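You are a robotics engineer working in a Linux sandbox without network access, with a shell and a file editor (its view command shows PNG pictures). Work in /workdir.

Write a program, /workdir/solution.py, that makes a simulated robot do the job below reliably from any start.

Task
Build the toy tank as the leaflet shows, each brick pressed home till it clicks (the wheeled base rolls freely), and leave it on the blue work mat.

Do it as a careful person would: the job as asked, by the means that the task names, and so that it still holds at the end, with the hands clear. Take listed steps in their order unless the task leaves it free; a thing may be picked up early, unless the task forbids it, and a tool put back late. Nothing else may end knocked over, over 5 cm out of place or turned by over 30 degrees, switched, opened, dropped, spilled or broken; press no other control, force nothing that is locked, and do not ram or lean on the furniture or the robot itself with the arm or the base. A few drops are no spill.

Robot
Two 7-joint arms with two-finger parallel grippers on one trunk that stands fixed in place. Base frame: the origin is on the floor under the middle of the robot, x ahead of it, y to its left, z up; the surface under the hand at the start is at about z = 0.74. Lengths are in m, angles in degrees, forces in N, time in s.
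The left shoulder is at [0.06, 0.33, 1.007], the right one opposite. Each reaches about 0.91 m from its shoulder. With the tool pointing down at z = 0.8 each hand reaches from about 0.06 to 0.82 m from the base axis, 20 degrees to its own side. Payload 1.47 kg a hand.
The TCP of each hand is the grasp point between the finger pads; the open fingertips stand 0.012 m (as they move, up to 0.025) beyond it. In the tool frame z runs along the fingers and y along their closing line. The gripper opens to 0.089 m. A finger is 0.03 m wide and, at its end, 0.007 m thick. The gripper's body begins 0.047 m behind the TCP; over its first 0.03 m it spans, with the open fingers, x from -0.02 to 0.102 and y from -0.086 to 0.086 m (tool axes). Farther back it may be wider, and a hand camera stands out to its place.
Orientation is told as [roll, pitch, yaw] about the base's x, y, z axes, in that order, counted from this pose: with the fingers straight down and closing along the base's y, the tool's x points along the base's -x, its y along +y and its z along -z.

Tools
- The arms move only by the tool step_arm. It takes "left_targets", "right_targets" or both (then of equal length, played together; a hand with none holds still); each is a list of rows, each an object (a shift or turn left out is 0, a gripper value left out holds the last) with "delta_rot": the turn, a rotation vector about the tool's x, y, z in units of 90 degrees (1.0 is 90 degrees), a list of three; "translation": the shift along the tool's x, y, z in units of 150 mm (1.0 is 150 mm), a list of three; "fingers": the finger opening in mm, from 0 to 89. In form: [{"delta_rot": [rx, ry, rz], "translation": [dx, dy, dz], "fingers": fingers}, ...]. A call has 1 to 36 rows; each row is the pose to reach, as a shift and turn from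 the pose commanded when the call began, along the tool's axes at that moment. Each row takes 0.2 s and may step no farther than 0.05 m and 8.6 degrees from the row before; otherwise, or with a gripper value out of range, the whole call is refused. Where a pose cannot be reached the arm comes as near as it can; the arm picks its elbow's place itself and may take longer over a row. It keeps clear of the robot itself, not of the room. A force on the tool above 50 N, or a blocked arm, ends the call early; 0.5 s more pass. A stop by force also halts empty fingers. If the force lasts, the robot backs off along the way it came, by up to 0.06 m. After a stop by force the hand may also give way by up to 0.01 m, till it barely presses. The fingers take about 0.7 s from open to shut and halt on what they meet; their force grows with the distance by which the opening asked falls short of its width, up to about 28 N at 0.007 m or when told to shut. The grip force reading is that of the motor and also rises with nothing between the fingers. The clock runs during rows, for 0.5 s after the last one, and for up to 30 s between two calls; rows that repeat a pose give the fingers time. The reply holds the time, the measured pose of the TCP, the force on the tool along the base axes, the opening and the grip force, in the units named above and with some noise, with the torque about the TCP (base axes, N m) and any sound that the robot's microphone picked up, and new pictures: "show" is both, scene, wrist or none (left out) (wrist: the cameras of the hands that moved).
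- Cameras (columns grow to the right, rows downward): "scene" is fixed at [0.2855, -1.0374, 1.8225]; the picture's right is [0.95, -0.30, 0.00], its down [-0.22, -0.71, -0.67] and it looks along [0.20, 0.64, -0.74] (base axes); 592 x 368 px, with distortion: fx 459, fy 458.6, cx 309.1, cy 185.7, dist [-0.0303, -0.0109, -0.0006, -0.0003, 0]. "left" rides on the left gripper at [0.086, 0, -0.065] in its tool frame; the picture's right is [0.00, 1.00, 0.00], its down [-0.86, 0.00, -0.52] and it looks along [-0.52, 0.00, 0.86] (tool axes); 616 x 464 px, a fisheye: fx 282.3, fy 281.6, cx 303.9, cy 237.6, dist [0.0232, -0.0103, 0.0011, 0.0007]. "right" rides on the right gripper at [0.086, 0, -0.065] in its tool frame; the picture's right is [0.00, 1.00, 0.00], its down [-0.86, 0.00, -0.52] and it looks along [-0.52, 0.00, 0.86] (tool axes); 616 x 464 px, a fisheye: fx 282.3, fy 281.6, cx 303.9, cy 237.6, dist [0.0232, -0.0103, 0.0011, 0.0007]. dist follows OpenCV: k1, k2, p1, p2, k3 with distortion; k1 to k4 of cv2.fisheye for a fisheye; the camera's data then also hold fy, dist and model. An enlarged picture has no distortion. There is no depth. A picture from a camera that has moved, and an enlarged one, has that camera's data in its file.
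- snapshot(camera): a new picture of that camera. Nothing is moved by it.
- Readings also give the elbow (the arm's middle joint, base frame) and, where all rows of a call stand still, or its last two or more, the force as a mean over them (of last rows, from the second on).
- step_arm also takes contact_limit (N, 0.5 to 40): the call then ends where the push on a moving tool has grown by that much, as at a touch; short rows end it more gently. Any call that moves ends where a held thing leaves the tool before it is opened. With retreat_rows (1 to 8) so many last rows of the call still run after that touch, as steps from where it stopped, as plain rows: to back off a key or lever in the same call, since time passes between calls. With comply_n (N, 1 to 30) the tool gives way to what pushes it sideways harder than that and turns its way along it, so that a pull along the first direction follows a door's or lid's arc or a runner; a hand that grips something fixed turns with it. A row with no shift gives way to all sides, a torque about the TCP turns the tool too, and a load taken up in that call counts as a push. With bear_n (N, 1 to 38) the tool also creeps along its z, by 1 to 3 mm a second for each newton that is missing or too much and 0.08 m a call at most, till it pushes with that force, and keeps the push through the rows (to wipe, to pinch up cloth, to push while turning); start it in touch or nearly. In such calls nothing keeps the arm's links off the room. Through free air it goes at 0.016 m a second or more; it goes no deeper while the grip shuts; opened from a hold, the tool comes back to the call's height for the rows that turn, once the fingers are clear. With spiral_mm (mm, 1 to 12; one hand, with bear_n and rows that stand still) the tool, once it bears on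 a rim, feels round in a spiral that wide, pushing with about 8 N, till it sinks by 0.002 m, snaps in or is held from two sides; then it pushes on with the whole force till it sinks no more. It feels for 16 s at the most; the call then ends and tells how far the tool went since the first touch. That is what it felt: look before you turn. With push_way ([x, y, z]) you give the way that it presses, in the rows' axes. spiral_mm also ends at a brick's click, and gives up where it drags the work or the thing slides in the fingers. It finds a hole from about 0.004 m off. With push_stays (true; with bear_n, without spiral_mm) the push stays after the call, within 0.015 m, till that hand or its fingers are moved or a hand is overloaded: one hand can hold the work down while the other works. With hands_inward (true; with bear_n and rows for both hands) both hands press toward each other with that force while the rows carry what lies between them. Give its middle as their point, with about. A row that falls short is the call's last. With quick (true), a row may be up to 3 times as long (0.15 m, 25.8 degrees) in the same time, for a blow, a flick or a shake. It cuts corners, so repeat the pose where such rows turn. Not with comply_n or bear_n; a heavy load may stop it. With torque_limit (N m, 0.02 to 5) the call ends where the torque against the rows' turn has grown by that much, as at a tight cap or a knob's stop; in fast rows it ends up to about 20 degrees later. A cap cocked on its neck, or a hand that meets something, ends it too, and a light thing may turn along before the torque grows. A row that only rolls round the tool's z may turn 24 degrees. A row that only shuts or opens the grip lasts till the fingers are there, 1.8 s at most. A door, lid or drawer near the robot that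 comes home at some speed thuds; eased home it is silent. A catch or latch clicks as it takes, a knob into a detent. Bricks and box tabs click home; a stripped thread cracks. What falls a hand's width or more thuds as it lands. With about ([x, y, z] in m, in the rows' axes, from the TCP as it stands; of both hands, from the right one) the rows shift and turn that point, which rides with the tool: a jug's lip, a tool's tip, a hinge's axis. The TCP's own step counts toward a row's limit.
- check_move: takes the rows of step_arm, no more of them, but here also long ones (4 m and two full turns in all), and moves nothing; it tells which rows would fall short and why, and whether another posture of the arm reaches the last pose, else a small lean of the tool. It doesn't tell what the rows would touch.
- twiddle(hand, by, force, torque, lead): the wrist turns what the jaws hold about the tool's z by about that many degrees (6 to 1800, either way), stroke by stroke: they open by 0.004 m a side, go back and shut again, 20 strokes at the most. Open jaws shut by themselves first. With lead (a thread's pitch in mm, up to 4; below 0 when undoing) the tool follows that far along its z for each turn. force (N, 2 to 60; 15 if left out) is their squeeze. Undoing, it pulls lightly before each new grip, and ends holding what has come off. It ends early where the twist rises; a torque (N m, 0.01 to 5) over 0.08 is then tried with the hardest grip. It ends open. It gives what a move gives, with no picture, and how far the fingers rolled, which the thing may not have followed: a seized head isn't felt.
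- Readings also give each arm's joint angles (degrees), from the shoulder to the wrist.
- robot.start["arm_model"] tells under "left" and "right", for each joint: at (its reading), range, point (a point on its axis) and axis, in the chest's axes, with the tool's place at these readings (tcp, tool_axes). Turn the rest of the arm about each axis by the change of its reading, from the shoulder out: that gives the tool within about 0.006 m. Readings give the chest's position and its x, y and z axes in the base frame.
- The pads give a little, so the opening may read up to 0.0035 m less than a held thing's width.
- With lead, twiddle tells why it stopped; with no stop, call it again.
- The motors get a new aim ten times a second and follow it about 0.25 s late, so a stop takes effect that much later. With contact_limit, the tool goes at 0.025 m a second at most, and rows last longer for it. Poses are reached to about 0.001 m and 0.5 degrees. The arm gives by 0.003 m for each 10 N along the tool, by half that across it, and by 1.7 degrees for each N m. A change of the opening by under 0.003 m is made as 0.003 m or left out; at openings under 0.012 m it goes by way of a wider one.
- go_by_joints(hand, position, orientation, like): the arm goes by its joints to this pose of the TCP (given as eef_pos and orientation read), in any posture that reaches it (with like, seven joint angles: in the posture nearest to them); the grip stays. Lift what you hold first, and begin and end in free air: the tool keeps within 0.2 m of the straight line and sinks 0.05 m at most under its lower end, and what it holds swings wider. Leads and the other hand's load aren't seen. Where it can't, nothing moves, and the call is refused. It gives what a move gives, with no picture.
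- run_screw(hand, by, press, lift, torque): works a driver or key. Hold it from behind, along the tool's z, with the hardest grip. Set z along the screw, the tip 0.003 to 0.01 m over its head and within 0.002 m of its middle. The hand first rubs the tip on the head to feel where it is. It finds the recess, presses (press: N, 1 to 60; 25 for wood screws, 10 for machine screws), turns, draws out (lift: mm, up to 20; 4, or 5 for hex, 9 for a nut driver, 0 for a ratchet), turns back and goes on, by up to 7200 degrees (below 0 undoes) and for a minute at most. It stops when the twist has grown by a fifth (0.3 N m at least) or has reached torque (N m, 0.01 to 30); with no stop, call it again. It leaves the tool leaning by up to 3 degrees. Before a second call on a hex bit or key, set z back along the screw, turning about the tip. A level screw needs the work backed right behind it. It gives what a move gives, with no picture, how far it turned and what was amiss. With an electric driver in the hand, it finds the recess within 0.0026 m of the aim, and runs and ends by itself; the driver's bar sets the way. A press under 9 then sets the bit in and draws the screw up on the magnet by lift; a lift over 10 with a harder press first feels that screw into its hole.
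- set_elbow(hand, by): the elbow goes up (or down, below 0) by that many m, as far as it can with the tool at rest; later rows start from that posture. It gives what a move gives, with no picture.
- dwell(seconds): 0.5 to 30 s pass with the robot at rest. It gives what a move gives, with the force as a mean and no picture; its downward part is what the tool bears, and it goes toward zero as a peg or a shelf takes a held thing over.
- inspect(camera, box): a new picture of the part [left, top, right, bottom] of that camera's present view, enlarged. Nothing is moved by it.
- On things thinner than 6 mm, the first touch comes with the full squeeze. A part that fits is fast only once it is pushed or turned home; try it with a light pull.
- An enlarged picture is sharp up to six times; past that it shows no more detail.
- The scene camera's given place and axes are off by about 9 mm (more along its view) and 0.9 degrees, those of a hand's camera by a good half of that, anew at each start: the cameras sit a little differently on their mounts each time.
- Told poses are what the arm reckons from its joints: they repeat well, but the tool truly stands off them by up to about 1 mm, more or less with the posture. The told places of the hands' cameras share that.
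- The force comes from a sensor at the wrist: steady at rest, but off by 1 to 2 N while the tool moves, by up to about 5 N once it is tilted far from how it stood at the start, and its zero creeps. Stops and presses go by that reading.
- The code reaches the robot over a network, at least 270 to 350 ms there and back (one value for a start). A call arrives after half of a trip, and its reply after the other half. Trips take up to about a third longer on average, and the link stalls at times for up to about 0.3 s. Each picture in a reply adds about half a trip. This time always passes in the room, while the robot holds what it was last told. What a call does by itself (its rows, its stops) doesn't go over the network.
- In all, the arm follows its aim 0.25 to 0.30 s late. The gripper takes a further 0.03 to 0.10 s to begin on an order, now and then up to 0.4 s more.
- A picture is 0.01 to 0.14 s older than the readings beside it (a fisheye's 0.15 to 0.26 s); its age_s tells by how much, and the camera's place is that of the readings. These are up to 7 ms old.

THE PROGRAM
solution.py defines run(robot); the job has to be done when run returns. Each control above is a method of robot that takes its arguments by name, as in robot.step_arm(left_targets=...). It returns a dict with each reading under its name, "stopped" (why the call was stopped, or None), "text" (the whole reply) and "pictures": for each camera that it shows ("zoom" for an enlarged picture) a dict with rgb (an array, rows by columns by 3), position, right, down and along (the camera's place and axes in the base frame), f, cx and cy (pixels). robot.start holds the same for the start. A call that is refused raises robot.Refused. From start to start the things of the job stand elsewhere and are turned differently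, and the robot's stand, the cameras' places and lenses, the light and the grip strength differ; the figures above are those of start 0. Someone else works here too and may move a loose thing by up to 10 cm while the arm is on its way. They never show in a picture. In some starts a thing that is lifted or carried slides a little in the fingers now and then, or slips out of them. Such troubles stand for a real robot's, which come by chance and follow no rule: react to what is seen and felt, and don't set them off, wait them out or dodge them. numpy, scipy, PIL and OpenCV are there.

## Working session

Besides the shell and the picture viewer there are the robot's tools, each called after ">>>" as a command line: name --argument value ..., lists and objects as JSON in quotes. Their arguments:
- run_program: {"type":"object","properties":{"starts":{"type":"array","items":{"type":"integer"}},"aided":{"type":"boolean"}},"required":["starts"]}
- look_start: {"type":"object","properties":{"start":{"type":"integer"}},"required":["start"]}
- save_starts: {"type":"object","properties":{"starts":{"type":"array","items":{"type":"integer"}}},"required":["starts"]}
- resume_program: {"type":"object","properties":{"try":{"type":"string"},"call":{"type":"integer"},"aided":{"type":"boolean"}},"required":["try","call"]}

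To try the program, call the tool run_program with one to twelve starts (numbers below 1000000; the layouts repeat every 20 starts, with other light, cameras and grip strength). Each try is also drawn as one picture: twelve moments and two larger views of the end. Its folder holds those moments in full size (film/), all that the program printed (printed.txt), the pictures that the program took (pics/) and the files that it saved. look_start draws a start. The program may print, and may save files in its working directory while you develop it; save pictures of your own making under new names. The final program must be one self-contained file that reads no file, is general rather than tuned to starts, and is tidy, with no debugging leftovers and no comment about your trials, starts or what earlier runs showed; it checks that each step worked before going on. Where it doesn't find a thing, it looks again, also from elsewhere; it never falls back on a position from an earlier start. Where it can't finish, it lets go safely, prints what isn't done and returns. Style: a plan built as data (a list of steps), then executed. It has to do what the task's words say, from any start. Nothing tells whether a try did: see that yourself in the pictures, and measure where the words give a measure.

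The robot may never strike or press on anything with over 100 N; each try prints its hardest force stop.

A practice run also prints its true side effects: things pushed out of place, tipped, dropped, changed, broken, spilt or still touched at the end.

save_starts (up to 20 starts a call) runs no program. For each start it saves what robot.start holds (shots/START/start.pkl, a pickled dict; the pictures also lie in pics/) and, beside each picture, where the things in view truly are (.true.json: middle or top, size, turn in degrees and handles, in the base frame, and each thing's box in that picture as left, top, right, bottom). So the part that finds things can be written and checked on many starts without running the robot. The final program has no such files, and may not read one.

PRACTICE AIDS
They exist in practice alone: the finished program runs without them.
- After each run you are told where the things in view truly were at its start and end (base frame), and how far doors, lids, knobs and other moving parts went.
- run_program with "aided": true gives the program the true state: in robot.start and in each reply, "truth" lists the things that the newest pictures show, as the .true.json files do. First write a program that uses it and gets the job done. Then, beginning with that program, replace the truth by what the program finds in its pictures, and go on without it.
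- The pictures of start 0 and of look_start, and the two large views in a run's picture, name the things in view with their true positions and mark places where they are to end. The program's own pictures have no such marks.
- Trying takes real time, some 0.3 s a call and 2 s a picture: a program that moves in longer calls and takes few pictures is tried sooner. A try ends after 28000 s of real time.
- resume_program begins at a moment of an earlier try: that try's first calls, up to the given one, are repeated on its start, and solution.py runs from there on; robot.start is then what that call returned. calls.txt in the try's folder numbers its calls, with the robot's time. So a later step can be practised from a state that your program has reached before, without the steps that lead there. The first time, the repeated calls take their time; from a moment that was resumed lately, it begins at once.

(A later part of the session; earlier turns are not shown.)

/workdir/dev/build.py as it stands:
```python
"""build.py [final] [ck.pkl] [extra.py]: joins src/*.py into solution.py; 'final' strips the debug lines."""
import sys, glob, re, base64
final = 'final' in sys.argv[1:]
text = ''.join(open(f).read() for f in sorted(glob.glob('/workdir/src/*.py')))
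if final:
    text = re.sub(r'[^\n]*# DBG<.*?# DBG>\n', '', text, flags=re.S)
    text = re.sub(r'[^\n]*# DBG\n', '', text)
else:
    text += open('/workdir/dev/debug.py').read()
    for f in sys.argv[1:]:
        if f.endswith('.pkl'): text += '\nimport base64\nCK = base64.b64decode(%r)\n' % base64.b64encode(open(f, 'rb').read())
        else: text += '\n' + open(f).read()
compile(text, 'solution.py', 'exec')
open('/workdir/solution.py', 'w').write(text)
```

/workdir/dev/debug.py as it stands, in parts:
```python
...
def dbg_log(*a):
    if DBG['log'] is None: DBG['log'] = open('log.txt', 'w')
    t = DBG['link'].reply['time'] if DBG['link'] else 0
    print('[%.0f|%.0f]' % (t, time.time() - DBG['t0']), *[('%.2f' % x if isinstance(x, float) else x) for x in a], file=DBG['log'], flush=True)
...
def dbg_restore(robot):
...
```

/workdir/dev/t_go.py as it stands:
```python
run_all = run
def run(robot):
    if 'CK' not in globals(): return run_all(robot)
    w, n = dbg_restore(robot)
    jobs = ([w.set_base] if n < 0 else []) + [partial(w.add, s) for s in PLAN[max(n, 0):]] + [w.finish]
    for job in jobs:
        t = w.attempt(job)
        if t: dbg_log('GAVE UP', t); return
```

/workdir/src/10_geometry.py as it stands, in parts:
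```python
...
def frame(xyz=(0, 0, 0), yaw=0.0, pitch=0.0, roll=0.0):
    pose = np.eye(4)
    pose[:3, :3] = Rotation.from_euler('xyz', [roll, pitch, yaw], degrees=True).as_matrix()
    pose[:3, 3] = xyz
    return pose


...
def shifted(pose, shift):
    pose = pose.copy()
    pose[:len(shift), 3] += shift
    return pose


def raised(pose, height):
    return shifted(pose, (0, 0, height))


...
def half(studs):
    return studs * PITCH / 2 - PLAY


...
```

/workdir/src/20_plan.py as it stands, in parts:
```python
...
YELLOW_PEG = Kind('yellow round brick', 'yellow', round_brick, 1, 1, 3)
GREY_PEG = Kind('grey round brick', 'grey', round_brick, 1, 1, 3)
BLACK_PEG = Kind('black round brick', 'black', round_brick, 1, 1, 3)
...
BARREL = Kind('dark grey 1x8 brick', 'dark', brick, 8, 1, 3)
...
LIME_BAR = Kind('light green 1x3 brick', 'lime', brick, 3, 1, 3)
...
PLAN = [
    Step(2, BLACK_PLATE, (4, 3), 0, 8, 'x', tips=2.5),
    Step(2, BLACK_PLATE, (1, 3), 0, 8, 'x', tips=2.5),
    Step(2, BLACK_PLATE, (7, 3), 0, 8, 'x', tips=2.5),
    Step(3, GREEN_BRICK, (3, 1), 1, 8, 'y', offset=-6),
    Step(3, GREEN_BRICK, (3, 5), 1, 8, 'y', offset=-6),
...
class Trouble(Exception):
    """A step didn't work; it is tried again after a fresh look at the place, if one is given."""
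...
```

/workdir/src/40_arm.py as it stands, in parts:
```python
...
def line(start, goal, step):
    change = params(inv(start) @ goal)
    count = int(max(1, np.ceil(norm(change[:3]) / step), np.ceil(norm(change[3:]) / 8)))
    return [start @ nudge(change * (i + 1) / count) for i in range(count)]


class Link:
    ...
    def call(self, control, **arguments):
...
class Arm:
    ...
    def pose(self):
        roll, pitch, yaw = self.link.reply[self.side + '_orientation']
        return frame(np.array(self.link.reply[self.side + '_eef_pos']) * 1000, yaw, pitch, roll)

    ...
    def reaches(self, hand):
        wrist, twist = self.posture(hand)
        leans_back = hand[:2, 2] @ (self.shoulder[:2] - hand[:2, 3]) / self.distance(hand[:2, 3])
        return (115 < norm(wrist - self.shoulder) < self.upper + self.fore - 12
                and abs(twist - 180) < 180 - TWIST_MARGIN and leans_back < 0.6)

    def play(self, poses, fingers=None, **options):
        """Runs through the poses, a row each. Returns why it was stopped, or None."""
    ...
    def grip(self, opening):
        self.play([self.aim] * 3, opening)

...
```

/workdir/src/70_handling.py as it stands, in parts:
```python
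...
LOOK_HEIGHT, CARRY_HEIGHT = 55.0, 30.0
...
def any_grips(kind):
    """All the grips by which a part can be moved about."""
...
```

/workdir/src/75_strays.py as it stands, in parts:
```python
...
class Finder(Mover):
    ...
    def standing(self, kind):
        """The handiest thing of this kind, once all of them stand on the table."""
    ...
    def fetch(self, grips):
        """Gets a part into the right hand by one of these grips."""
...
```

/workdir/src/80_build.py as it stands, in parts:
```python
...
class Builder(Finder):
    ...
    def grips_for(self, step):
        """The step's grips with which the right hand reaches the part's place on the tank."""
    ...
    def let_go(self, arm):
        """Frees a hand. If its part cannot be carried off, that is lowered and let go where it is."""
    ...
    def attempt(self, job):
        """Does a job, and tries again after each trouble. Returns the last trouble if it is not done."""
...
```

```bash
cd /workdir; cat > dev/names.py <<'EOF'
"""Reports undefined globals, and definitions that are never used, in solution.py."""
import ast, builtins, symtable, re, collections
src = open('/workdir/solution.py').read()
top = symtable.symtable(src, 's', 'exec')
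defined = {s.get_name() for s in top.get_symbols() if s.is_assigned() or s.is_imported() or s.is_namespace()}
def walk(t):
    for s in t.get_symbols():
        if s.is_global() and s.is_referenced() and s.get_name() not in defined and not hasattr(builtins, s.get_name()): print('UNDEFINED', s.get_name(), 'in', t.get_name())
        if t.get_type() == 'function' and s.is_local() and not s.is_referenced() and not s.get_name().startswith(('_', '.')) and s.get_name() != 'self':
            if not any(s.get_name() in c.get_identifiers() for c in t.get_children()): print('unused local', s.get_name(), 'in', t.get_name())
    for c in t.get_children(): walk(c)
walk(top)
tree = ast.parse(src)
used = collections.Counter([n.id for n in ast.walk(tree) if isinstance(n, ast.Name) and isinstance(n.ctx, ast.Load)] + [n.attr for n in ast.walk(tree) if isinstance(n, ast.Attribute) and isinstance(n.ctx, ast.Load)])
funcs = {n.name for n in ast.walk(tree) if isinstance(n, (ast.FunctionDef, ast.ClassDef))}
stored = {n.attr for n in ast.walk(tree) if isinstance(n, ast.Attribute) and isinstance(n.ctx, ast.Store)}
print('unused', sorted(n for n in defined | funcs | stored if not used[n] and not n.startswith('__')))
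selfs = {n.attr for n in ast.walk(tree) if isinstance(n, ast.Attribute) and isinstance(n.value, ast.Name) and n.value.id in ('self', 'arm', 'table', 'view', 'step', 'kind', 'thing', 'grip', 'overview', 'builder')}
fields = {n.target.id for n in ast.walk(tree) if isinstance(n, ast.AnnAssign)}
print('unknown attrs', sorted(selfs - funcs - stored - fields))
print('longest line', max(map(len, src.splitlines())), 'over 120:', sum(len(l) > 120 for l in src.splitlines()))
EOF
python dev/build.py final; python dev/names.py; python dev/build.py dev/t_go.py; cat dev/sum.sh dev/lg.sh dev/tries.py dev/pushes.py; nproc
```

```text
unused local z in seen_from
unused local height in seen_from
unused local x in wheeled_base
unused local line in match
unused local across in match
unused local shape in search
unused local blockers in search
unused local labels in __init__
unused local traits in colours_of
unused local stations in routes
unused local floor in travel
unused local solids in travel
unused local without in obstacles
unused local xy in neighbours
unused local without in neighbours
unused local labels in blobs
unused local near in forget_doubtful
unused local x in stations
unused local y in stations
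unused local rim in fit_mount
unused local cost in free_spot
unused local score in find_stray
unused local topples in turnings
unused local slot in grips_for
unused local tank in sight
unused ['least_squares', 'run']
unknown attrs ['CELL']
longest line 141 over 120: 33
#!/bin/bash
# sum.sh NNN: troubles of a batch
for d in /workdir/runs/$1_start*; do echo "== $(basename $d) last $(grep STEP $d/log.txt | tail -1 | cut -c1-50) $(tail -1 $d/log.txt | cut -c1-14)"
grep "TROUBLE\|GAVE\|LOST\|leant\|thud\|out of reach" $d/log.txt | grep -v "TROUBLE.*held thing" | sed 's/^\[\([0-9]*\)|[0-9]*\]/\1/; s/  */ /g; s/; the commanded.*//' | cut -c1-150 | head -${2:-8}; done
#!/bin/bash
# lg.sh RUN [from-pattern]
f=/workdir/runs/$1/log.txt
if [ -n "$2" ]; then sed -n "/$2/,\$p" $f; else cat $f; fi | grep -v "colour\|stopped in row.*as much\|lower\|CHECKP\|guess\|heard: click$" | sed 's/^\[\([0-9]*\)|[0-9]*\]/\1/; s/  */ /g; s/\[ /[/g' | cut -c1-170
"""tries.py RUNGLOB: one line per seating attempt"""
import sys,glob,re,numpy as np
vec=lambda l:[np.array(v.split(),float) for v in re.findall(r'\[([-\d. e+]+)\]',l[l.index(']')+1:])]
rows=[]
for f in sorted(sum([glob.glob(f'/workdir/runs/{g}/log.txt') for g in sys.argv[1].split(',')],[])):
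    cur=None;n=0;last=-1
    for l in open(f):
        if ' STEP ' in l:
            step=int(l.split()[2]); n=n if step==last else 0; last=step
        if ' lined ' in l: n+=1; cur=dict(run=f.split('/')[-2][-2:],step=step,n=n,lined=vec(l)[0],b=[],ok=False); rows.append(cur)
        if ' bear ' in l and cur: cur['b'].append(vec(l)+[int(l.split()[-1])])
        if ' check ' in l and cur: cur['ok']=True; cur=None
rows=[r for r in rows if r['b']]
if len(sys.argv)>2:
  for r in rows:
    if sys.argv[2]=='all' or (not r['ok'] and r['n']<=int(sys.argv[2])):
        b=r['b']; print(r['run'],'%2d'%r['step'],r['n'],'OK' if r['ok'] else '--','lined %5.2f %5.2f'%tuple(r['lined'][:2]),'| b1 %5.2f %5.2f %5.2f fy %4.1f'%(*b[0][0][:3],b[0][1][1]),'| z',' '.join('%5.2f'%x[0][2] for x in b[1:]),'click' if b[-1][2] else '')
first=[r for r in rows if r['n']==1]
print('first tries',len(first),'ok',sum(r['ok'] for r in first),'all',len(rows),'drift',np.mean([r['b'][0][0][:2]-r['lined'][:2] for r in rows],0).round(2),'lined sd',np.std([r['lined'][:2] for r in first],0).round(2))
print('first-try misses by step',sorted(r['step'] for r in first if not r['ok']))
"""pushes.py GLOB: how each step clicked"""
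import sys,glob,re,collections
res=collections.defaultdict(list)
for f in sorted(sum([glob.glob(f'/workdir/runs/{g}/log.txt') for g in sys.argv[1].split(',')],[])):
    step=None; seq=collections.defaultdict(list); prev=None
    for l in open(f):
        if ' STEP ' in l: step=int(l.split()[2])
        w=l.split()
        if len(w)>2 and w[1] in('bear','push'):
            if w[1]=='push' and float(w[2])==4: seq[step].append('p')
            if int(w[-1])>0: seq[step].append(('b' if w[1]=='bear' else '')+'%.0f'%float(w[2]))
    for s,v in seq.items(): res[s].append(''.join(v))
for s in sorted(res): print(s,' '.join(res[s]))
2
```

```bash
cd /workdir; sed -i '/least_squares/d' src/10_geometry.py; python dev/build.py dev/t_go.py; cp -r src /tmp/src_035
```

```text
(no output)
```

>>> run_program --starts '[20,24,26,35,31,39]'

```text
start 20: the program ran to its end; ended at 1593 s after 856 calls; force stops 0; side effects: none; picture: runs/035_start20/film.png
truly, at the start (base frame, m): blue work mat top [0.55, -0.05, 0.742], turned -90.0 degrees; dark grey wheeled base middle [0.597, -0.353, 0.758], turned -108.0 degrees; black two-by-six building plate middle [0.627, 0.26, 0.745], turned -119.0 degrees; black two-by-six building plate middle [0.474, 0.16, 0.745], turned -174.0 degrees; black two-by-six building plate middle [0.407, -0.54, 0.745], turned -137.0 degrees; green two-by-six brick middle [0.494, 0.366, 0.752], turned 9.0 degrees; green two-by-six brick middle [0.46, 0.249, 0.752], turned -108.0 degrees; yellow round brick middle [0.404, 0.291, 0.752], turned 81.0 degrees; yellow round brick middle [0.372, -0.111, 0.752], turned 147.0 degrees; green two-by-four sloped brick middle [0.758, 0.2, 0.752], turned 133.0 degrees; beige two-by-four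 building plate middle [0.468, -0.423, 0.745], turned 150.0 degrees; grey round brick middle [0.586, 0.146, 0.752], turned -159.0 degrees; light green two-by-four sloped brick middle [0.365, 0.051, 0.752], turned -152.0 degrees; light green two-by-four brick middle [0.499, 0.54, 0.752], turned -86.0 degrees; brown round brick middle [0.567, -0.241, 0.752], turned 120.0 degrees; dark grey one-by-eight brick middle [0.382, -0.33, 0.752], turned 70.0 degrees
truly, at the end (base frame, m): dark grey wheeled base middle [0.535, -0.081, 0.76], turned -63.0 degrees; black two-by-six building plate middle [0.557, -0.124, 0.779], turned -153.0 degrees; black two-by-six building plate middle [0.514, -0.038, 0.779], turned -153.0 degrees; black two-by-six building plate middle [0.535, -0.081, 0.779], turned -153.0 degrees; green two-by-six brick middle [0.557, -0.052, 0.792], turned 117.0 degrees; green two-by-six brick middle [0.5, -0.081, 0.792], turned -63.0 degrees; yellow round brick middle [0.596, -0.113, 0.792], turned -42.0 degrees; yellow round brick middle [0.525, -0.149, 0.792], turned 99.0 degrees; green two-by-four sloped brick middle [0.557, -0.124, 0.792], turned -63.0 degrees; beige two-by-four building plate middle [0.514, -0.038, 0.805], turned -153.0 degrees; grey round brick middle [0.546, -0.12, 0.811], turned -176.0 degrees; light green two-by-four sloped brick middle [0.542, -0.095, 0.811], turned -63.0 degrees; light green two-by-four brick middle [0.528, -0.066, 0.811], turned 27.0 degrees; brown round brick middle [0.514, -0.038, 0.818], turned -63.0 degrees; dark grey one-by-eight brick middle [0.543, -0.113, 0.831], turned 117.0 degrees; light green one-by-three brick middle [0.539, -0.07, 0.831], turned -63.0 degrees
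The tank stands on the mat, and all 19 parts clicked home.

start 24: the program ran to its end; ended at 1845 s after 1004 calls; force stops 0; side effects: none; picture: runs/035_start24/film.png
truly, at the start (base frame, m): blue work mat top [0.55, 0.0, 0.742], turned -90.0 degrees; dark grey wheeled base middle [0.605, -0.284, 0.758], turned -70.0 degrees; black two-by-six building plate middle [0.576, 0.433, 0.745], turned 43.0 degrees; black two-by-six building plate middle [0.413, 0.064, 0.747], turned 5.0 degrees; black two-by-six building plate middle [0.534, -0.071, 0.747], turned -51.0 degrees; green two-by-six brick middle [0.392, 0.552, 0.752], turned 46.0 degrees; green two-by-six brick middle [0.641, 0.207, 0.752], turned -58.0 degrees; yellow round brick middle [0.555, 0.209, 0.752], turned 27.0 degrees; yellow round brick middle [0.366, -0.253, 0.752], turned -40.0 degrees; green two-by-four sloped brick middle [0.482, 0.202, 0.752], turned 97.0 degrees; beige two-by-four building plate middle [0.473, -0.363, 0.745], turned 89.0 degrees; grey round brick middle [0.484, 0.368, 0.752], turned 71.0 degrees; light green two-by-four sloped brick middle [0.404, -0.46, 0.752], turned 139.0 degrees; light green two-by-four brick middle [0.756, 0.307, 0.752], turned -50.0 degrees; brown round brick middle [0.556, -0.418, 0.752], turned 46.0 degrees; dark grey one-by-eight brick middle [0.362, -0.147, 0.752], turned -72.0 degrees
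truly, at the end (base frame, m): blue work mat top [0.55, 0.0, 0.742], turned -90.0 degrees; dark grey wheeled base middle [0.572, 0.033, 0.76], turned -55.0 degrees; black two-by-six building plate middle [0.6, -0.006, 0.779], turned 35.0 degrees; black two-by-six building plate middle [0.572, 0.033, 0.779], turned 35.0 degrees; black two-by-six building plate middle [0.545, 0.073, 0.779], turned 35.0 degrees; green two-by-six brick middle [0.537, 0.028, 0.792], turned 125.0 degrees; yellow round brick middle [0.637, 0.01, 0.792], turned 1.0 degrees; yellow round brick middle [0.571, -0.036, 0.792], turned -21.0 degrees; green two-by-four sloped brick middle [0.6, -0.006, 0.792], turned -55.0 degrees; beige two-by-four building plate middle [0.545, 0.073, 0.805], turned -145.0 degrees; grey round brick middle [0.588, -0.004, 0.811], turned 46.0 degrees; light green two-by-four sloped brick middle [0.581, 0.02, 0.811], turned -55.0 degrees; light green two-by-four brick middle [0.563, 0.046, 0.811], turned 35.0 degrees; brown round brick middle [0.545, 0.073, 0.818], turned 125.0 degrees; dark grey one-by-eight brick middle [0.584, 0.002, 0.831], turned -55.0 degrees; light green one-by-three brick middle [0.574, 0.044, 0.831], turned -55.0 degrees
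The tank stands on the mat, and all 19 parts clicked home.

start 26: the program ran to its end; ended at 1587 s after 851 calls; force stops 0; side effects: none; picture: runs/035_start26/film.png
truly, at the start (base frame, m): blue work mat top [0.55, 0.0, 0.742], turned -90.0 degrees; dark grey wheeled base middle [0.619, -0.326, 0.758], turned -12.0 degrees; black two-by-six building plate middle [0.646, 0.464, 0.745], turned 162.0 degrees; black two-by-six building plate middle [0.497, 0.239, 0.745], turned 91.0 degrees; black two-by-six building plate middle [0.344, -0.182, 0.745], turned -74.0 degrees; green two-by-six brick middle [0.541, 0.383, 0.752], turned -77.0 degrees; green two-by-six brick middle [0.396, 0.212, 0.752], turned -165.0 degrees; yellow round brick middle [0.382, 0.443, 0.752], turned -113.0 degrees; yellow round brick middle [0.605, -0.447, 0.752], turned 105.0 degrees; green two-by-four sloped brick middle [0.409, 0.332, 0.752], turned 180.0 degrees; beige two-by-four building plate middle [0.378, -0.341, 0.745], turned 159.0 degrees; grey round brick middle [0.381, 0.028, 0.752], turned 51.0 degrees; light green two-by-four sloped brick middle [0.548, -0.219, 0.752], turned 57.0 degrees; light green two-by-four brick middle [0.49, 0.541, 0.752], turned -7.0 degrees; brown round brick middle [0.627, -0.208, 0.752], turned -76.0 degrees; dark grey one-by-eight brick middle [0.435, -0.223, 0.752], turned 116.0 degrees
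truly, at the end (base frame, m): blue work mat top [0.55, 0.0, 0.742], turned -90.0 degrees; dark grey wheeled base middle [0.537, -0.022, 0.76], turned -58.0 degrees; black two-by-six building plate middle [0.562, -0.062, 0.779], turned -148.0 degrees; black two-by-six building plate middle [0.512, 0.019, 0.779], turned 32.0 degrees; black two-by-six building plate middle [0.537, -0.022, 0.779], turned -148.0 degrees; green two-by-six brick middle [0.556, 0.009, 0.792], turned -58.0 degrees; green two-by-six brick middle [0.502, -0.025, 0.792], turned -58.0 degrees; yellow round brick middle [0.601, -0.048, 0.792], turned -127.0 degrees; yellow round brick middle [0.533, -0.09, 0.792], turned 152.0 degrees; green two-by-four sloped brick middle [0.562, -0.062, 0.792], turned -58.0 degrees; beige two-by-four building plate middle [0.512, 0.019, 0.805], turned -148.0 degrees; grey round brick middle [0.551, -0.06, 0.811], turned 37.0 degrees; light green two-by-four sloped brick middle [0.546, -0.035, 0.811], turned -58.0 degrees; light green two-by-four brick middle [0.529, -0.008, 0.811], turned 32.0 degrees; brown round brick middle [0.512, 0.019, 0.818], turned 122.0 degrees; dark grey one-by-eight brick middle [0.547, -0.053, 0.831], turned -58.0 degrees
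The tank stands on the mat, and all 19 parts clicked home.

start 35: the program ran to its end; ended at 1666 s after 919 calls; force stops 0; side effects: none; picture: runs/035_start35/film.png
truly, at the start (base frame, m): blue work mat top [0.6, -0.05, 0.742], turned -90.0 degrees; dark grey wheeled base middle [0.668, -0.402, 0.758], turned 129.0 degrees; black two-by-six building plate middle [0.666, 0.136, 0.745], turned 159.0 degrees; black two-by-six building plate middle [0.423, -0.084, 0.745], turned 66.0 degrees; black two-by-six building plate middle [0.481, -0.329, 0.745], turned -90.0 degrees; green two-by-six brick middle [0.439, 0.423, 0.752], turned -74.0 degrees; green two-by-six brick middle [0.551, 0.218, 0.752], turned 45.0 degrees; yellow round brick middle [0.437, 0.042, 0.752], turned -123.0 degrees; yellow round brick middle [0.385, -0.3, 0.752], turned 145.0 degrees; green two-by-four sloped brick middle [0.623, 0.357, 0.752], turned 5.0 degrees; beige two-by-four building plate middle [0.55, -0.486, 0.745], turned -109.0 degrees; grey round brick middle [0.391, 0.136, 0.752], turned 159.0 degrees; light green two-by-four sloped brick middle [0.598, -0.262, 0.752], turned 104.0 degrees; light green two-by-four brick middle [0.452, 0.321, 0.752], turned -99.0 degrees; brown round brick middle [0.477, -0.463, 0.752], turned 22.0 degrees; dark grey one-by-eight brick middle [0.425, -0.313, 0.752], turned 92.0 degrees
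truly, at the end (base frame, m): blue work mat top [0.6, -0.05, 0.742], turned -90.0 degrees; dark grey wheeled base middle [0.598, -0.069, 0.76], turned 116.0 degrees; black two-by-six building plate middle [0.619, -0.112, 0.779], turned 26.0 degrees; black two-by-six building plate middle [0.577, -0.026, 0.779], turned 26.0 degrees; black two-by-six building plate middle [0.598, -0.069, 0.779], turned 26.0 degrees; green two-by-six brick middle [0.62, -0.041, 0.792], turned -64.0 degrees; green two-by-six brick middle [0.562, -0.068, 0.792], turned 116.0 degrees; yellow round brick middle [0.658, -0.102, 0.792], turned -142.0 degrees; yellow round brick middle [0.586, -0.137, 0.792], turned 170.0 degrees; green two-by-four sloped brick middle [0.619, -0.112, 0.792], turned -64.0 degrees; beige two-by-four building plate middle [0.577, -0.026, 0.805], turned -154.0 degrees; grey round brick middle [0.608, -0.108, 0.811], turned 124.0 degrees; light green two-by-four sloped brick middle [0.605, -0.083, 0.811], turned -64.0 degrees; light green two-by-four brick middle [0.591, -0.054, 0.811], turned 26.0 degrees; brown round brick middle [0.577, -0.026, 0.818], turned 116.0 degrees; dark grey one-by-eight brick middle [0.605, -0.101, 0.831], turned 116.0 degrees
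The tank stands on the mat, and all 19 parts clicked home.

start 31: the program ran to its end; ended at 1307 s after 673 calls; force stops 0; side effects: none; picture: runs/035_start31/film.png
truly, at the start (base frame, m): blue work mat top [0.5, -0.2, 0.742], turned -90.0 degrees; dark grey wheeled base middle [0.564, -0.53, 0.758], turned -167.0 degrees; black two-by-six building plate middle [0.545, 0.016, 0.745], turned 56.0 degrees; black two-by-six building plate middle [0.368, -0.116, 0.747], turned 6.0 degrees; black two-by-six building plate middle [0.534, -0.409, 0.745], turned 137.0 degrees; green two-by-six brick middle [0.6, 0.202, 0.752], turned 79.0 degrees; green two-by-six brick middle [0.509, 0.191, 0.752], turned -149.0 degrees; yellow round brick middle [0.449, -0.052, 0.752], turned -163.0 degrees; yellow round brick middle [0.306, -0.648, 0.752], turned 117.0 degrees; green two-by-four sloped brick middle [0.449, 0.072, 0.752], turned 108.0 degrees; beige two-by-four building plate middle [0.37, -0.588, 0.745], turned 42.0 degrees; grey round brick middle [0.33, -0.275, 0.752], turned 164.0 degrees; light green two-by-four sloped brick middle [0.526, -0.672, 0.752], turned 45.0 degrees; light green two-by-four brick middle [0.454, 0.32, 0.752], turned 143.0 degrees; brown round brick middle [0.443, -0.675, 0.752], turned -173.0 degrees; dark grey one-by-eight brick middle [0.321, -0.446, 0.752], turned 68.0 degrees
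truly, at the end (base frame, m): dark grey wheeled base middle [0.49, -0.198, 0.76], turned -73.0 degrees; black two-by-six building plate middle [0.504, -0.244, 0.779], turned 17.0 degrees; black two-by-six building plate middle [0.49, -0.198, 0.779], turned 17.0 degrees; black two-by-six building plate middle [0.476, -0.152, 0.779], turned -163.0 degrees; green two-by-six brick middle [0.516, -0.173, 0.792], turned 107.0 degrees; green two-by-six brick middle [0.454, -0.192, 0.792], turned -73.0 degrees; yellow round brick middle [0.544, -0.24, 0.792], turned -176.0 degrees; yellow round brick middle [0.468, -0.263, 0.792], turned 179.0 degrees; green two-by-four sloped brick middle [0.504, -0.243, 0.792], turned -73.0 degrees; beige two-by-four building plate middle [0.476, -0.152, 0.805], turned 17.0 degrees; grey round brick middle [0.494, -0.238, 0.811], turned -164.0 degrees; light green two-by-four sloped brick middle [0.494, -0.213, 0.811], turned -73.0 degrees; light green two-by-four brick middle [0.485, -0.182, 0.811], turned -163.0 degrees; brown round brick middle [0.476, -0.152, 0.818], turned 17.0 degrees; dark grey one-by-eight brick middle [0.491, -0.23, 0.831], turned -73.0 degrees; light green one-by-three brick middle [0.495, -0.188, 0.831], turned -73.0 degrees
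The tank stands on the mat, and all 19 parts clicked home.

start 39: the program ran to its end; ended at 1471 s after 742 calls; force stops 0; side effects: none; picture: runs/035_start39/film.png
truly, at the start (base frame, m): blue work mat top [0.65, -0.2, 0.742], turned -90.0 degrees; dark grey wheeled base middle [0.72, -0.576, 0.758], turned 86.0 degrees; black two-by-six building plate middle [0.633, 0.218, 0.745], turned 87.0 degrees; black two-by-six building plate middle [0.626, 0.065, 0.745], turned 146.0 degrees; black two-by-six building plate middle [0.742, -0.408, 0.745], turned 93.0 degrees; green two-by-six brick middle [0.731, 0.234, 0.752], turned -136.0 degrees; green two-by-six brick middle [0.5, -0.154, 0.753], turned -64.0 degrees; yellow round brick middle [0.547, 0.219, 0.752], turned -57.0 degrees; yellow round brick middle [0.605, -0.514, 0.752], turned 136.0 degrees; green two-by-four sloped brick middle [0.484, -0.014, 0.752], turned -174.0 degrees; beige two-by-four building plate middle [0.598, -0.615, 0.745], turned 125.0 degrees; grey round brick middle [0.483, -0.075, 0.752], turned 136.0 degrees; light green two-by-four sloped brick middle [0.488, -0.405, 0.752], turned 39.0 degrees; light green two-by-four brick middle [0.484, 0.183, 0.752], turned -116.0 degrees; brown round brick middle [0.481, -0.311, 0.752], turned -79.0 degrees; dark grey one-by-eight brick middle [0.597, -0.418, 0.752], turned -153.0 degrees
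truly, at the end (base frame, m): dark grey wheeled base middle [0.616, -0.229, 0.76], turned 101.0 degrees; black two-by-six building plate middle [0.625, -0.277, 0.779], turned 11.0 degrees; black two-by-six building plate middle [0.607, -0.182, 0.779], turned -169.0 degrees; black two-by-six building plate middle [0.616, -0.229, 0.779], turned -169.0 degrees; green two-by-six brick middle [0.645, -0.208, 0.792], turned -79.0 degrees; green two-by-six brick middle [0.582, -0.22, 0.792], turned -79.0 degrees; yellow round brick middle [0.666, -0.277, 0.792], turned -76.0 degrees; yellow round brick middle [0.587, -0.292, 0.792], turned 162.0 degrees; green two-by-four sloped brick middle [0.625, -0.277, 0.792], turned -79.0 degrees; beige two-by-four building plate middle [0.607, -0.182, 0.805], turned -169.0 degrees; grey round brick middle [0.616, -0.27, 0.811], turned 117.0 degrees; light green two-by-four sloped brick middle [0.619, -0.245, 0.811], turned -79.0 degrees; light green two-by-four brick middle [0.613, -0.214, 0.811], turned 11.0 degrees; brown round brick middle [0.607, -0.182, 0.818], turned 101.0 degrees; dark grey one-by-eight brick middle [0.614, -0.262, 0.831], turned -79.0 degrees; light green one-by-three brick middle [0.623, -0.22, 0.831], turned 101.0 degrees
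The tank stands on the mat, and all 19 parts clicked home.
```

```bash
cd /workdir; dev/sum.sh 035 14; python dev/pushes.py '035_*'; python dev/tries.py '035_*'; grep -h "ERROR\|hunt\|stand up\|regrip\|bring back\|pull" runs/035_*/log.txt | cut -c1-170 | head -60
```

```text
== 035_start20 last [1536|1462] STEP 18 beige round plate [1580|1513] CH
== 035_start24 last [1784|1734] STEP 18 beige round plate [1835|1814]   
1412 LOST brown round brick [ 554.4 -322.3 800.9] after 4.90 [-4. 97.1 30.6] to tank 355.12
== 035_start26 last [1524|1412] STEP 18 beige round plate [1579|1480]   
653 TROUBLE the green slope is not where it was
== 035_start31 last [1241|1152] STEP 18 beige round plate [1294|1214] CH
== 035_start35 last [1607|1443] STEP 18 beige round plate [1656|1493]   
== 035_start39 last [1415|1358] STEP 18 beige round plate [1465|1435]   
0 p26 p20 p26 p26 p26 p26
1 p32 p38 p32 p32 p32 p32
2 p32 p26 p32 p32 p20 p32
3 b29 b29 b29 b29 b29 b29
4 b29 p20 b29 b29 b29 b29
5 b29 b29 b29 b29 b29 b29
6 b4 b4 b4 b4 b4 b4
7 b4 b4 b4 b4 b4 b4
8 b4 b4 b4 b4 b4 b4
9 b17 b17 b17 b17 b17 b17
10 p20 p12 p12 p26 p26 p20
11 b12 b12 b12 b12 b12 b12
12 b12 b12 b17 b17 b12 b12
13 b12 b12 b17 b17 b12 b12
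14 b4 b4 b4 b6 b4 b4
15 p b10 b10 b14 b10 b10
16 b23 b23 b23 b23 b23
17 b4 b4 b4 b6 b4 b4
18 b12 b12 b12 b17 b12 b12
first tries 114 ok 107 all 122 drift [-0.06  0.33] lined sd [0.33 0.3 ]
first-try misses by step [3, 4, 7, 8, 9, 13, 15]
[1336|1197]   pull 0.16 [ 0.18 -0.76  0.29 -0.63 -0.23  0.16] 0.86
[738|689]   pull 0.11 [-1.24 -0.04  0.2  -0.2   0.08 -0.29] 0.88
[767|718]   pull 0.34 [-1.8  -0.4   0.37 -0.13  0.14 -0.91] 0.88
[589|574]   pull -0.32 [-1.06 -0.05 -0.2   0.12 -0.19 -0.07] 0.91
[806|737]   pull -0.10 [ 0.04 -0.25 -0.22 -0.   -0.13  0.28] 0.87
[870|788]   pull -0.16 [ 0.35 -0.27 -0.2  -0.02 -0.05  0.07] 0.86
[938|849]   pull 0.16 [-0.53 -0.13  0.26  0.04 -0.13 -0.21] 0.89
[1176|1076]   pull 0.35 [-0.19 -0.38  0.37  0.01  0.03  0.03] 0.85
```

View /workdir/runs/035_start20/film.png

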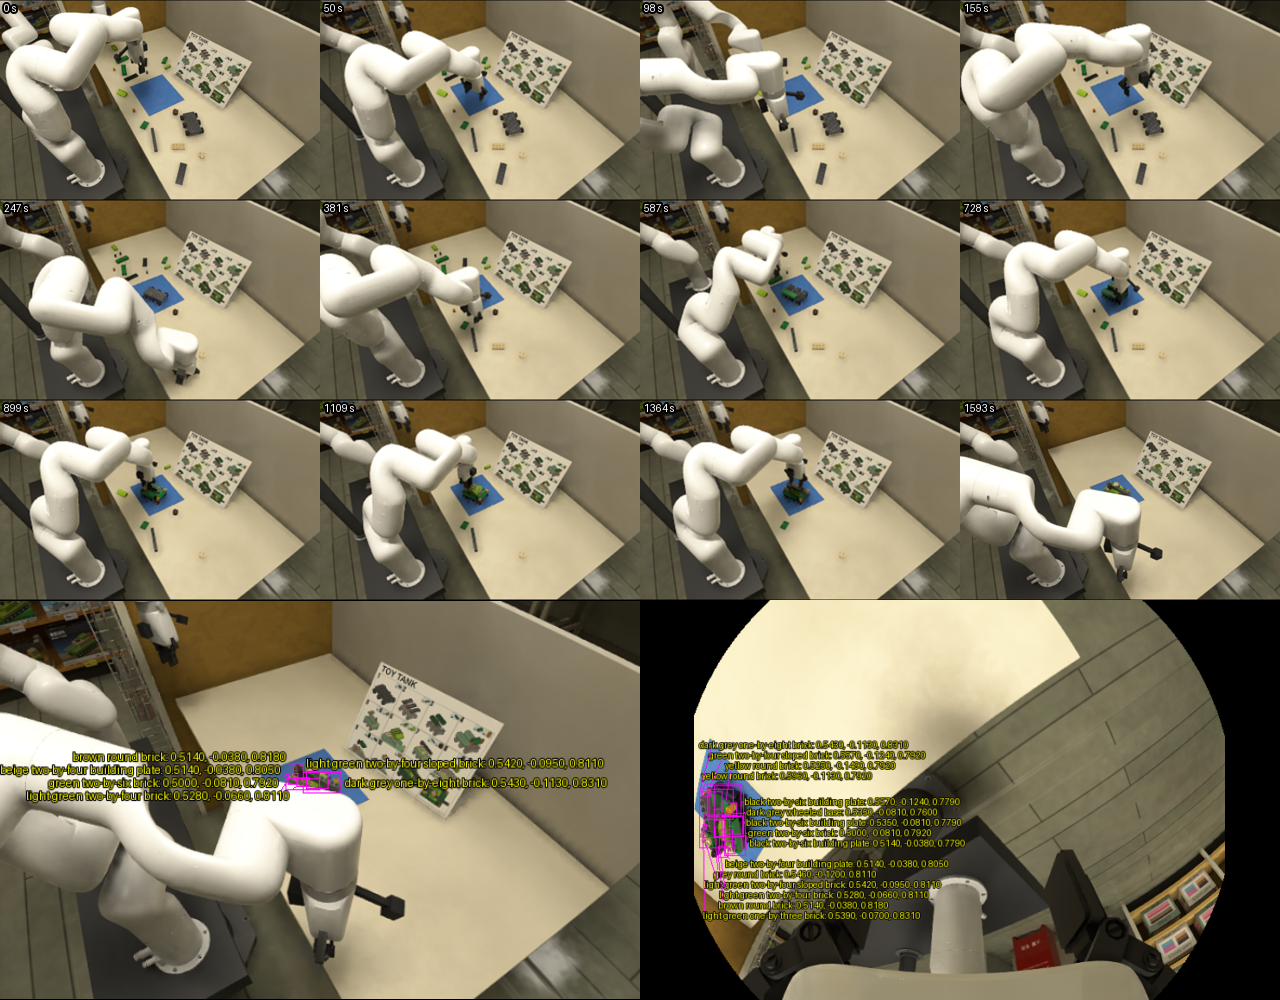

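```bash
cd /workdir; grep -c "heard: click" runs/035_*/log.txt; sed -n '/STEP 15/,/STEP 17/p' runs/035_start20/log.txt | grep -v "colour\|CHECKP" | sed 's/^\[\([0-9]*\)|[0-9]*\]/\1/; s/  */ /g; s/\[ /[/g' | cut -c1-170
```

```text
runs/035_start20/log.txt:19
runs/035_start24/log.txt:19
runs/035_start26/log.txt:19
runs/035_start31/log.txt:19
runs/035_start35/log.txt:19
runs/035_start39/log.txt:19
1246 STEP 15 light green 1x3 brick
1246 shift left light green 1x3 brick [734.34 122.21] x -7 -12
1253 elbow right -62.16 [-57. -322.1 1281. ] [-40.1 -293.8 1284.9]
1258 close look light green 1x3 brick [-1.66 1.77 0.3 0.04 0.02 -0.09] 0.90
1264 reply left stopped in row 16 (left hand): the force on the tool changed by as much as was asked; the commanded pose now lies on the row's line, as far along as the t
1264 table touch True -0.53 [-0.2 -0.4 1.1]
1268 gripped 47.60 47.60 21.80 [-0.33 0.28 -0.44 -0.01 0. -0.03]
1278 reply left stopped in row 15 (left hand): the force on the tool changed by as much as was asked; the commanded pose now lies on the row's line, as far along as the t
1281 fetch light green 1x3 brick [539.32 62.48] 180 63.60 7.13
1287 elbow left 75.78 [-88.9 339.1 1264.9] [-78. 310.1 1270.1]
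1295 close look light green 1x3 brick [0.63 0.55 -0.25 -0.05 0.01 0.15] 0.90
1301 reply right stopped in row 15 (right hand): the force on the tool changed by as much as was asked; the commanded pose now lies on the row's line, as far along as the
1301 table touch True -0.15 [0.8 -0.4 0.2]
1304 gripped 47.60 47.60 22.20 [0.05 0.16 -0.37 0. 0. 0.05]
1310 load [0.81 0.13 0.01] [-0.09 0.45 0.23] 0.85
1310 load [0.18 0.04 0.51] [-0.07 0.6 0.17] 0.88
1310 tank [-0.02 0.15 -0.21 -0. -0. -0.12] 0.88
1314 lower [-0.09 1.22 22.22 0.15 0.19 -0.21] [0.7 -0.3 -0.3]
1316 lower [-0.32 0.55 14.12 0.15 0.19 -0.21] [0.6 -0.4 -0.5]
1317 lower [0.22 1.38 7.4 -0.25 -0.01 0.29] [0.9 -0.4 -0.4]
1319 lined [0.03 0.31 5.94 0.05 -0.11 -0. ] [0.6 -0.6 -0.5]
1321 bear 4.00 [-0.43 0.72 3.24 0.05 -0.31 -0. ] [0.57 -0.85 4.8 ] 0
1326 bear 4.00 [-0.49 1.56 3. 0.25 -0.31 0.1 ] [0.59 0.93 4. ] 0
1327 bear 9.80 [-0.18 1.58 3.02 0.15 -0.41 -0. ] [0.7 -1.48 8.8 ] 0
1329 bear 14.00 [-0.73 2.23 2.4 0.25 -0.31 -0. ] [0.65 -2.24 14. ] 0
1332 eased [0.03 3.26 2.44 0.05 -0.21 -0. ] [0.63 0.35 1.9 ]
1332 load [0.27 -0.03 0.03] [0.01 -0.46 -0.01] 0.87
1332 load [0.23 -0.08 0.56] [0. -1.73 -0.01] 0.94
1332 tank [-0.12 0.02 -0.24 -0. -0. 0.05] 0.90
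1332 seen [0.12 2.98 2.48 -0.41 -0.21 -0.07]
1336 pull 0.16 [0.18 -0.76 0.29 -0.63 -0.23 0.16] 0.86
1338 load [0.33 0.08 0.02] [-0.01 -0.92 0.04] 0.86
1338 load [0.28 0.05 0.31] [-0.01 -1.54 0.04] 0.88
1338 tank [-0.11 -0.16 -0.13 -0. -0. -0.09] 0.88
1341 lower [0.37 0.84 21.46 -0.13 -0.01 0.06] [0.9 -0.3 -0.6]
1343 lower [0.29 1.34 14.26 -0.13 -0.01 0.06] [0.7 -0.4 -0.5]
1345 lower [0.2 1.16 7.76 -0.13 -0.01 0.06] [0.8 -0.2 -0.4]
1346 lined [-0.35 -0.36 5.76 -0.13 -0.01 0.06] [0.8 -0.4 -0.6]
1348 bear 4.00 [-0.33 0.45 2.76 -0.13 -0.11 0.05] [0.89 -0.68 3.4 ] 0
1353 bear 4.00 [-0.18 -0.57 1.44 -0.03 -0.11 0.15] [0.67 -0.68 2.3 ] 0
1355 bear 9.80 [-0.43 -0.92 -0.86 -0.03 -0.01 0.16] [0.83 -3.23 9. ] 0
1356 bear 14.00 [0.05 -0.85 -1.09 0.17 0.09 0.16] [0.74 -3.18 13.9 ] 0
1361 eased [0.08 0.73 -0.26 -0.03 -0.01 0.16] [0.71 -0.59 -1.3 ]
1361 load [0.16 -0.01 0.04] [0.02 -0.46 -0.04] 0.92
1361 load [-0.11 -0.04 0.49] [0.02 -1.02 -0.04] 0.92
1361 tank [0.16 1.24 0.28 -0. -0. 0.06] 0.89
1361 seen [-0.08 -0.67 -0.22 -0.49 -0.03 0.05]
1366 tank [0.4 1.52 -0.2 -0. -0. 0.09] 0.90
1366 check [-0. 0. -0.2 -0.33 0.13 0. ] 0.92
1373 push 4 [-0.66 -0.09 0.38 0.1 0.3 -0.05] [0.47 -2.38 6. ] 0
1375 push 12 [-0.66 -0.31 0.28 0.1 0.5 -0.05] [0.63 -3.58 11.8 ] 0
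1377 push 20 [-0.48 -0.4 0.28 0.1 1. -0.05] [0.6 -2.11 19.3 ] 0
1378 push 26 [-0.44 -0.53 0.08 0. 0.5 -0.05] [0.71 -0.59 23.6 ] 0
1380 push 32 [-0.66 -0.53 -0.12 -0.1 0.2 -0.05] [0.79 -1.75 30.5 ] 0
1382 push 38 [-0.84 -0.67 -0.22 0.2 -0.1 -0.05] [0.7 -1.26 37.1 ] 0
1384 reply right heard: click
1391 tank [0.08 0.04 -0.25 -0. -0. -0.12] 0.90
1391 check [-0. 0. -0.49 -0.16 -0.25 -0. ] 0.90
1391 STEP 16 green 2x3 plate
1395 guess 133 green 2x3 plate [381.28 -226.55 740.25] share 0.89 shown 352
1395 guess 133 beige round plate [374.79 -230.04 740.35] share 0.41 shown 212
1395 found 133 ('green 2x3 plate', array([381.28, -226.55, 740.25]), np.float64(34.3))
1410 fetch green 2x3 plate [381.28 -226.55] 180 47.60 7.54
1414 close look green 2x3 plate [-0.21 0.45 -0.21 -0.06 0. -0. ] 0.96
1419 reply right stopped in row 9 (right hand): the force on the tool changed by as much as was asked; the commanded pose now lies on the row's line, as far along as the 
1419 table touch True -0.22 [0.8 -0.2 -0.2]
1422 gripped 31.60 31.60 21.50 [-0.49 -0.08 -0.06 -0.2 0.1 -0.2 ]
1428 load [0.41 0.17 -0.01] [0.02 -0.12 0.11] 0.90
1428 load [0.82 0.19 -0.36] [0.02 -0.31 0.1 ] 0.89
1428 tank [-0.7 0.46 -0.06 -0. 0. 0.14] 0.90
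1431 lower [-0.19 -0.58 21.85 -0.22 -0.08 0.14] [0.9 -0.4 -0.9]
1433 lower [-0.05 -0.54 13.95 -0.22 -0.08 0.14] [0.9 -0.4 -0.8]
1435 lower [0.08 -0.27 7.49 0.18 0.22 0.14] [0.7 -0.4 -0.6]
1436 lined [-0.01 -0.23 6.69 0.18 0.22 0.14] [0.8 -0.6 -0.6]
1438 bear 4.00 [-0.18 0.09 2.89 0.18 0.22 0.14] [0.96 -1.84 4.4 ] 0
1443 bear 4.00 [-0.32 0.02 2.66 -0.02 0.02 0.04] [0.93 -0.81 3.7 ] 0
1445 bear 16.10 [-0.59 -0.13 1.99 0.48 0.22 0.14] [1.03 -3.68 15.2 ] 0
1447 reply right heard: click
1447 bear 23.00 [-0.55 -0.08 -0.44 0.78 0.01 0.14] [0.55 -2.64 21.8 ] 1
1452 eased [-0.39 1.12 -0.24 -0.12 0.02 0.14] [0.84 -0.77 0.6 ]
1455 tank [0.95 0.15 -0.02 -0. 0. 0.23] 0.92
1455 check [-0. 0. 0.15 -0.32 0.03 0. ] 0.92
1455 STEP 17 black round brick
```

```bash
cd /workdir; for r in 24 26 31 35 39; do echo == $r; sed -n '/STEP 16/,/STEP 17/p' runs/035_start$r/log.txt | grep "bear\|click\|eased\|push\|check" | sed 's/^\[\([0-9]*\)|[0-9]*\]/\1/; s/  */ /g; s/\[ /[/g' | cut -c1-170 | tail -5; done; dev/lg.sh 035_start24 "STEP 12" | head -24
```

```text
== 24
1732 bear 16.10 [-1.08 -0.03 2.53 0.69 0.28 -0.13] [0.07 -4.44 13.9 ] 0
1734 bear 23.00 [-0.72 -0.16 0.21 1.09 0.08 -0.13] [-0.24 -4.35 21.1 ] 0
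1735 reply right heard: click
1738 eased [-0.29 1.6 0.69 -0.11 -0.02 -0.12] [-0.02 -3.52 2.9 ]
1742 check [-0. -0. -0. -0.07 -0.33 0. ] 0.88
== 26
1429 bear 16.10 [-0.61 0.34 2.8 0.2 -0.09 0. ] [-0.52 -4.04 14.9 ] 0
1431 reply right heard: click
1431 bear 23.00 [-0.31 0.27 -0.31 0.4 -0.19 0. ] [-0.7 -6.4 23.8] 1
1436 eased [-0.09 1.74 0.39 -0.5 -0.19 0.01] [-0.68 -2.41 1. ]
1439 check [-0. 0. 0.1 -0.35 -0.08 0. ] 0.85
== 31
1186 bear 16.10 [-0.07 0.17 2.46 0.28 0.02 -0.05] [-0.03 -1.14 13.5 ] 0
1188 reply right heard: click
1188 bear 23.00 [-0.32 0.12 -0.34 0.48 0.02 -0.05] [0.09 -3.16 21.7 ] 1
1193 eased [-0. 2.17 -0.25 -0.12 -0.08 -0.05] [0.04 -0.22 -1.3 ]
1196 check [-0. 0. 0.16 -0.58 0.1 0. ] 0.91
== 35
1514 bear 16.10 [-0.23 0.26 2.03 0.67 0.21 0.15] [0.23 -4.34 15.2 ] 0
1516 reply right heard: click
1516 bear 23.00 [-0.14 0.3 -0.4 0.77 0.01 0.15] [0.38 -5.85 21.7 ] 1
1521 eased [-0.12 1.74 0.1 -0.23 0. 0.14] [0.31 -3.71 2.8 ]
1524 check [-0. 0. -0.14 -0.36 0.2 0. ] 0.91
== 39
1361 bear 16.10 [0. 0.36 0.01 0.18 0.26 -0. ] [-0.31 -1.57 11.5 ] 0
1363 reply right heard: click
1363 bear 23.00 [0.02 0.52 -0.53 0.68 -0.04 -0.11] [-0.2 -3.12 20.7 ] 1
1368 eased [0.24 1.53 -0.21 -0.12 0.06 -0.1 ] [-0.12 -2.73 3.1 ]
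1372 check [0. 0. 0.53 -0.82 0.13 0. ] 0.82
1388 STEP 12 brown round brick
1388 fetch brown round brick [557.15 -418.25] 0 47.60 7.62
1398 close look brown round brick [1.18 0.53 -0.04 0.06 -0. -0.28] 0.72
1404 table touch True -0.11 [-0.3 -0.3 -0.1]
1407 gripped 31.50 31.60 27.60 [0.13 -0.59 -0.16 0. 0.1 -0.12]
1410 reply right stopped in row 5 (right hand): the held thing left the tool; the commanded pose is now the measured one
1410 TROUBLE the right hand was stopped: stopped in row 5 (right hand): the held thing left the tool; the commanded pose is now the measured one
1412 LOST brown round brick [554.4 -322.3 800.9] after 4.90 [-4. 97.1 30.6] to tank 355.12
1418 found 159 ('green 2x3 plate', array([583.05, -162.62, 740.61]), np.float64(16.6))
1418 found 160 ('brown round brick', array([576.23, -380.6 , 740.31]), np.float64(18.9))
1418 found 161 None
1418 STEP 12 brown round brick
1418 fetch brown round brick [576.23 -380.6 ] 0 47.60 7.69
1425 close look brown round brick [0.79 -0.72 -0.03 0.04 -0. 0.01] 0.77
1431 table touch True 0.06 [-0.5 -0.6 -0.4]
1435 gripped 31.50 31.60 28.00 [-0.2 0.07 -0.33 0.2 -0.2 -0.11]
1444 load [-0.06 0.18 -0.03] [0. 0.19 -0.19] 0.78
1444 load [0.02 0.16 -0.12] [-0. 0.25 -0.16] 0.80
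1444 tank [0.02 0.23 0.1 0. -0. -0.07] 0.87
1453 lined [-0.02 -0.21 6.05 0.2 -0.21 0.2 ] [-0.3 -0.3 -0.6]
1455 bear 4.00 [-0.57 0.05 3.15 0.2 -0.21 0.2 ] [0.18 -3.56 5.2 ] 0
1459 bear 4.00 [-0.23 0.12 3.05 0.1 -0.21 0.1 ] [0.05 -2.36 2.9 ] 0
1461 bear 11.90 [-0.08 -0.14 0.26 0.5 -0.2 0.21] [0.21 -2.47 8.8 ] 1
1464 eased [-0.47 0.66 0.45 0.1 -0.21 0.1 ] [0.08 -3.36 2.3 ]
```

```bash
cd /workdir
cat > dev/t_drop.py <<'EOF'
def dbg_truth(w, word):
    r = w.link.call('snapshot', camera='right')
    for t in r.get('truth', []) or []:
        if word in str(t.get('name', '')): dbg_log('   TRUTH', {k: v for k, v in t.items() if k not in ('box', 'size', 'handles')})
def dbg_let_fall(w, pitch, height, shift=(0, 0), move=(0, 0)):
    arm = w.right
    hand = shifted(raised(arm.aim, height - CARRY_HEIGHT), shift) @ frame((0, 0, -24)) 
    for p in (pitch, -pitch):
        goal = hand @ frame(pitch=p) @ frame((0, 0, 24))
        if arm.reaches(goal) and p > -28: break
    arm.move(goal)
    end = shifted(arm.aim, move)
    arm.play(line(arm.aim, end, 22) + [end] * 2, arm.opening + 25)
    arm.grip(0)
    raise Trouble('TEST the held thing left the tool')
def run(robot):
    w, n = dbg_restore(robot)
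    for kind, pitch, height, move in TESTS:
        state = {}
        def job():
            if not state:
                dbg_log('TEST', kind.name, pitch, height, move)
                step = next(s for s in PLAN if s.kind is kind)
                grips = w.grips_for(step) if abs(pitch) < 1 else [g for g in any_grips(kind) if g.pitch == 0 and g.skew == 0 and g.offset == 0 and (kind.round or g.across == ('x' if kind.half[0] > kind.half[1] else 'y') or kind.half.max() > 35)]
                w.fetch(grips)
                state['go'] = 1
                dbg_let_fall(w, pitch, height, move=move)
            t = w.standing(kind)
            dbg_log('TEST DONE', kind.name, t.pose[:3, 3])
        t = w.attempt(job)
        if t:
            dbg_log('TEST FAILED', t)
            w.table.dropped.clear()
            for arm in list(w.out): w.let_go(arm)
EOF
grep CHECKP runs/035_start31/log.txt | head -5; grep CHECKP runs/035_start31/log.txt | sed -n 12,18p
```

```text
[191|234] CHECKPOINT -1 call 132
[223|260] CHECKPOINT 0 call 143
[263|286] CHECKPOINT h00 call 162
[312|335] CHECKPOINT 1 call 190
[330|347] CHECKPOINT h01 call 198
[587|579] CHECKPOINT 5 call 329
[610|592] CHECKPOINT h05 call 339
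[637|617] CHECKPOINT 6 call 353
[659|632] CHECKPOINT h06 call 362
[679|652] CHECKPOINT 7 call 373
[697|661] CHECKPOINT h07 call 381
[717|680] CHECKPOINT 8 call 392
```

```bash
cd /workdir; cat > /tmp/tests.py <<'EOF'
TESTS = [(YELLOW_PEG, 55, 35, (0, 0)), (GREY_PEG, 0, 50, (0, 90)), (LIME_BAR, 55, 35, (0, 0)), (BARREL, 55, 40, (0, 0)), (BLACK_PEG, 50, 30, (0, 0))]
EOF
python dev/build.py runs/035_start31/ck143.pkl dev/t_drop.py /tmp/tests.py
```

```text
(no output)
```

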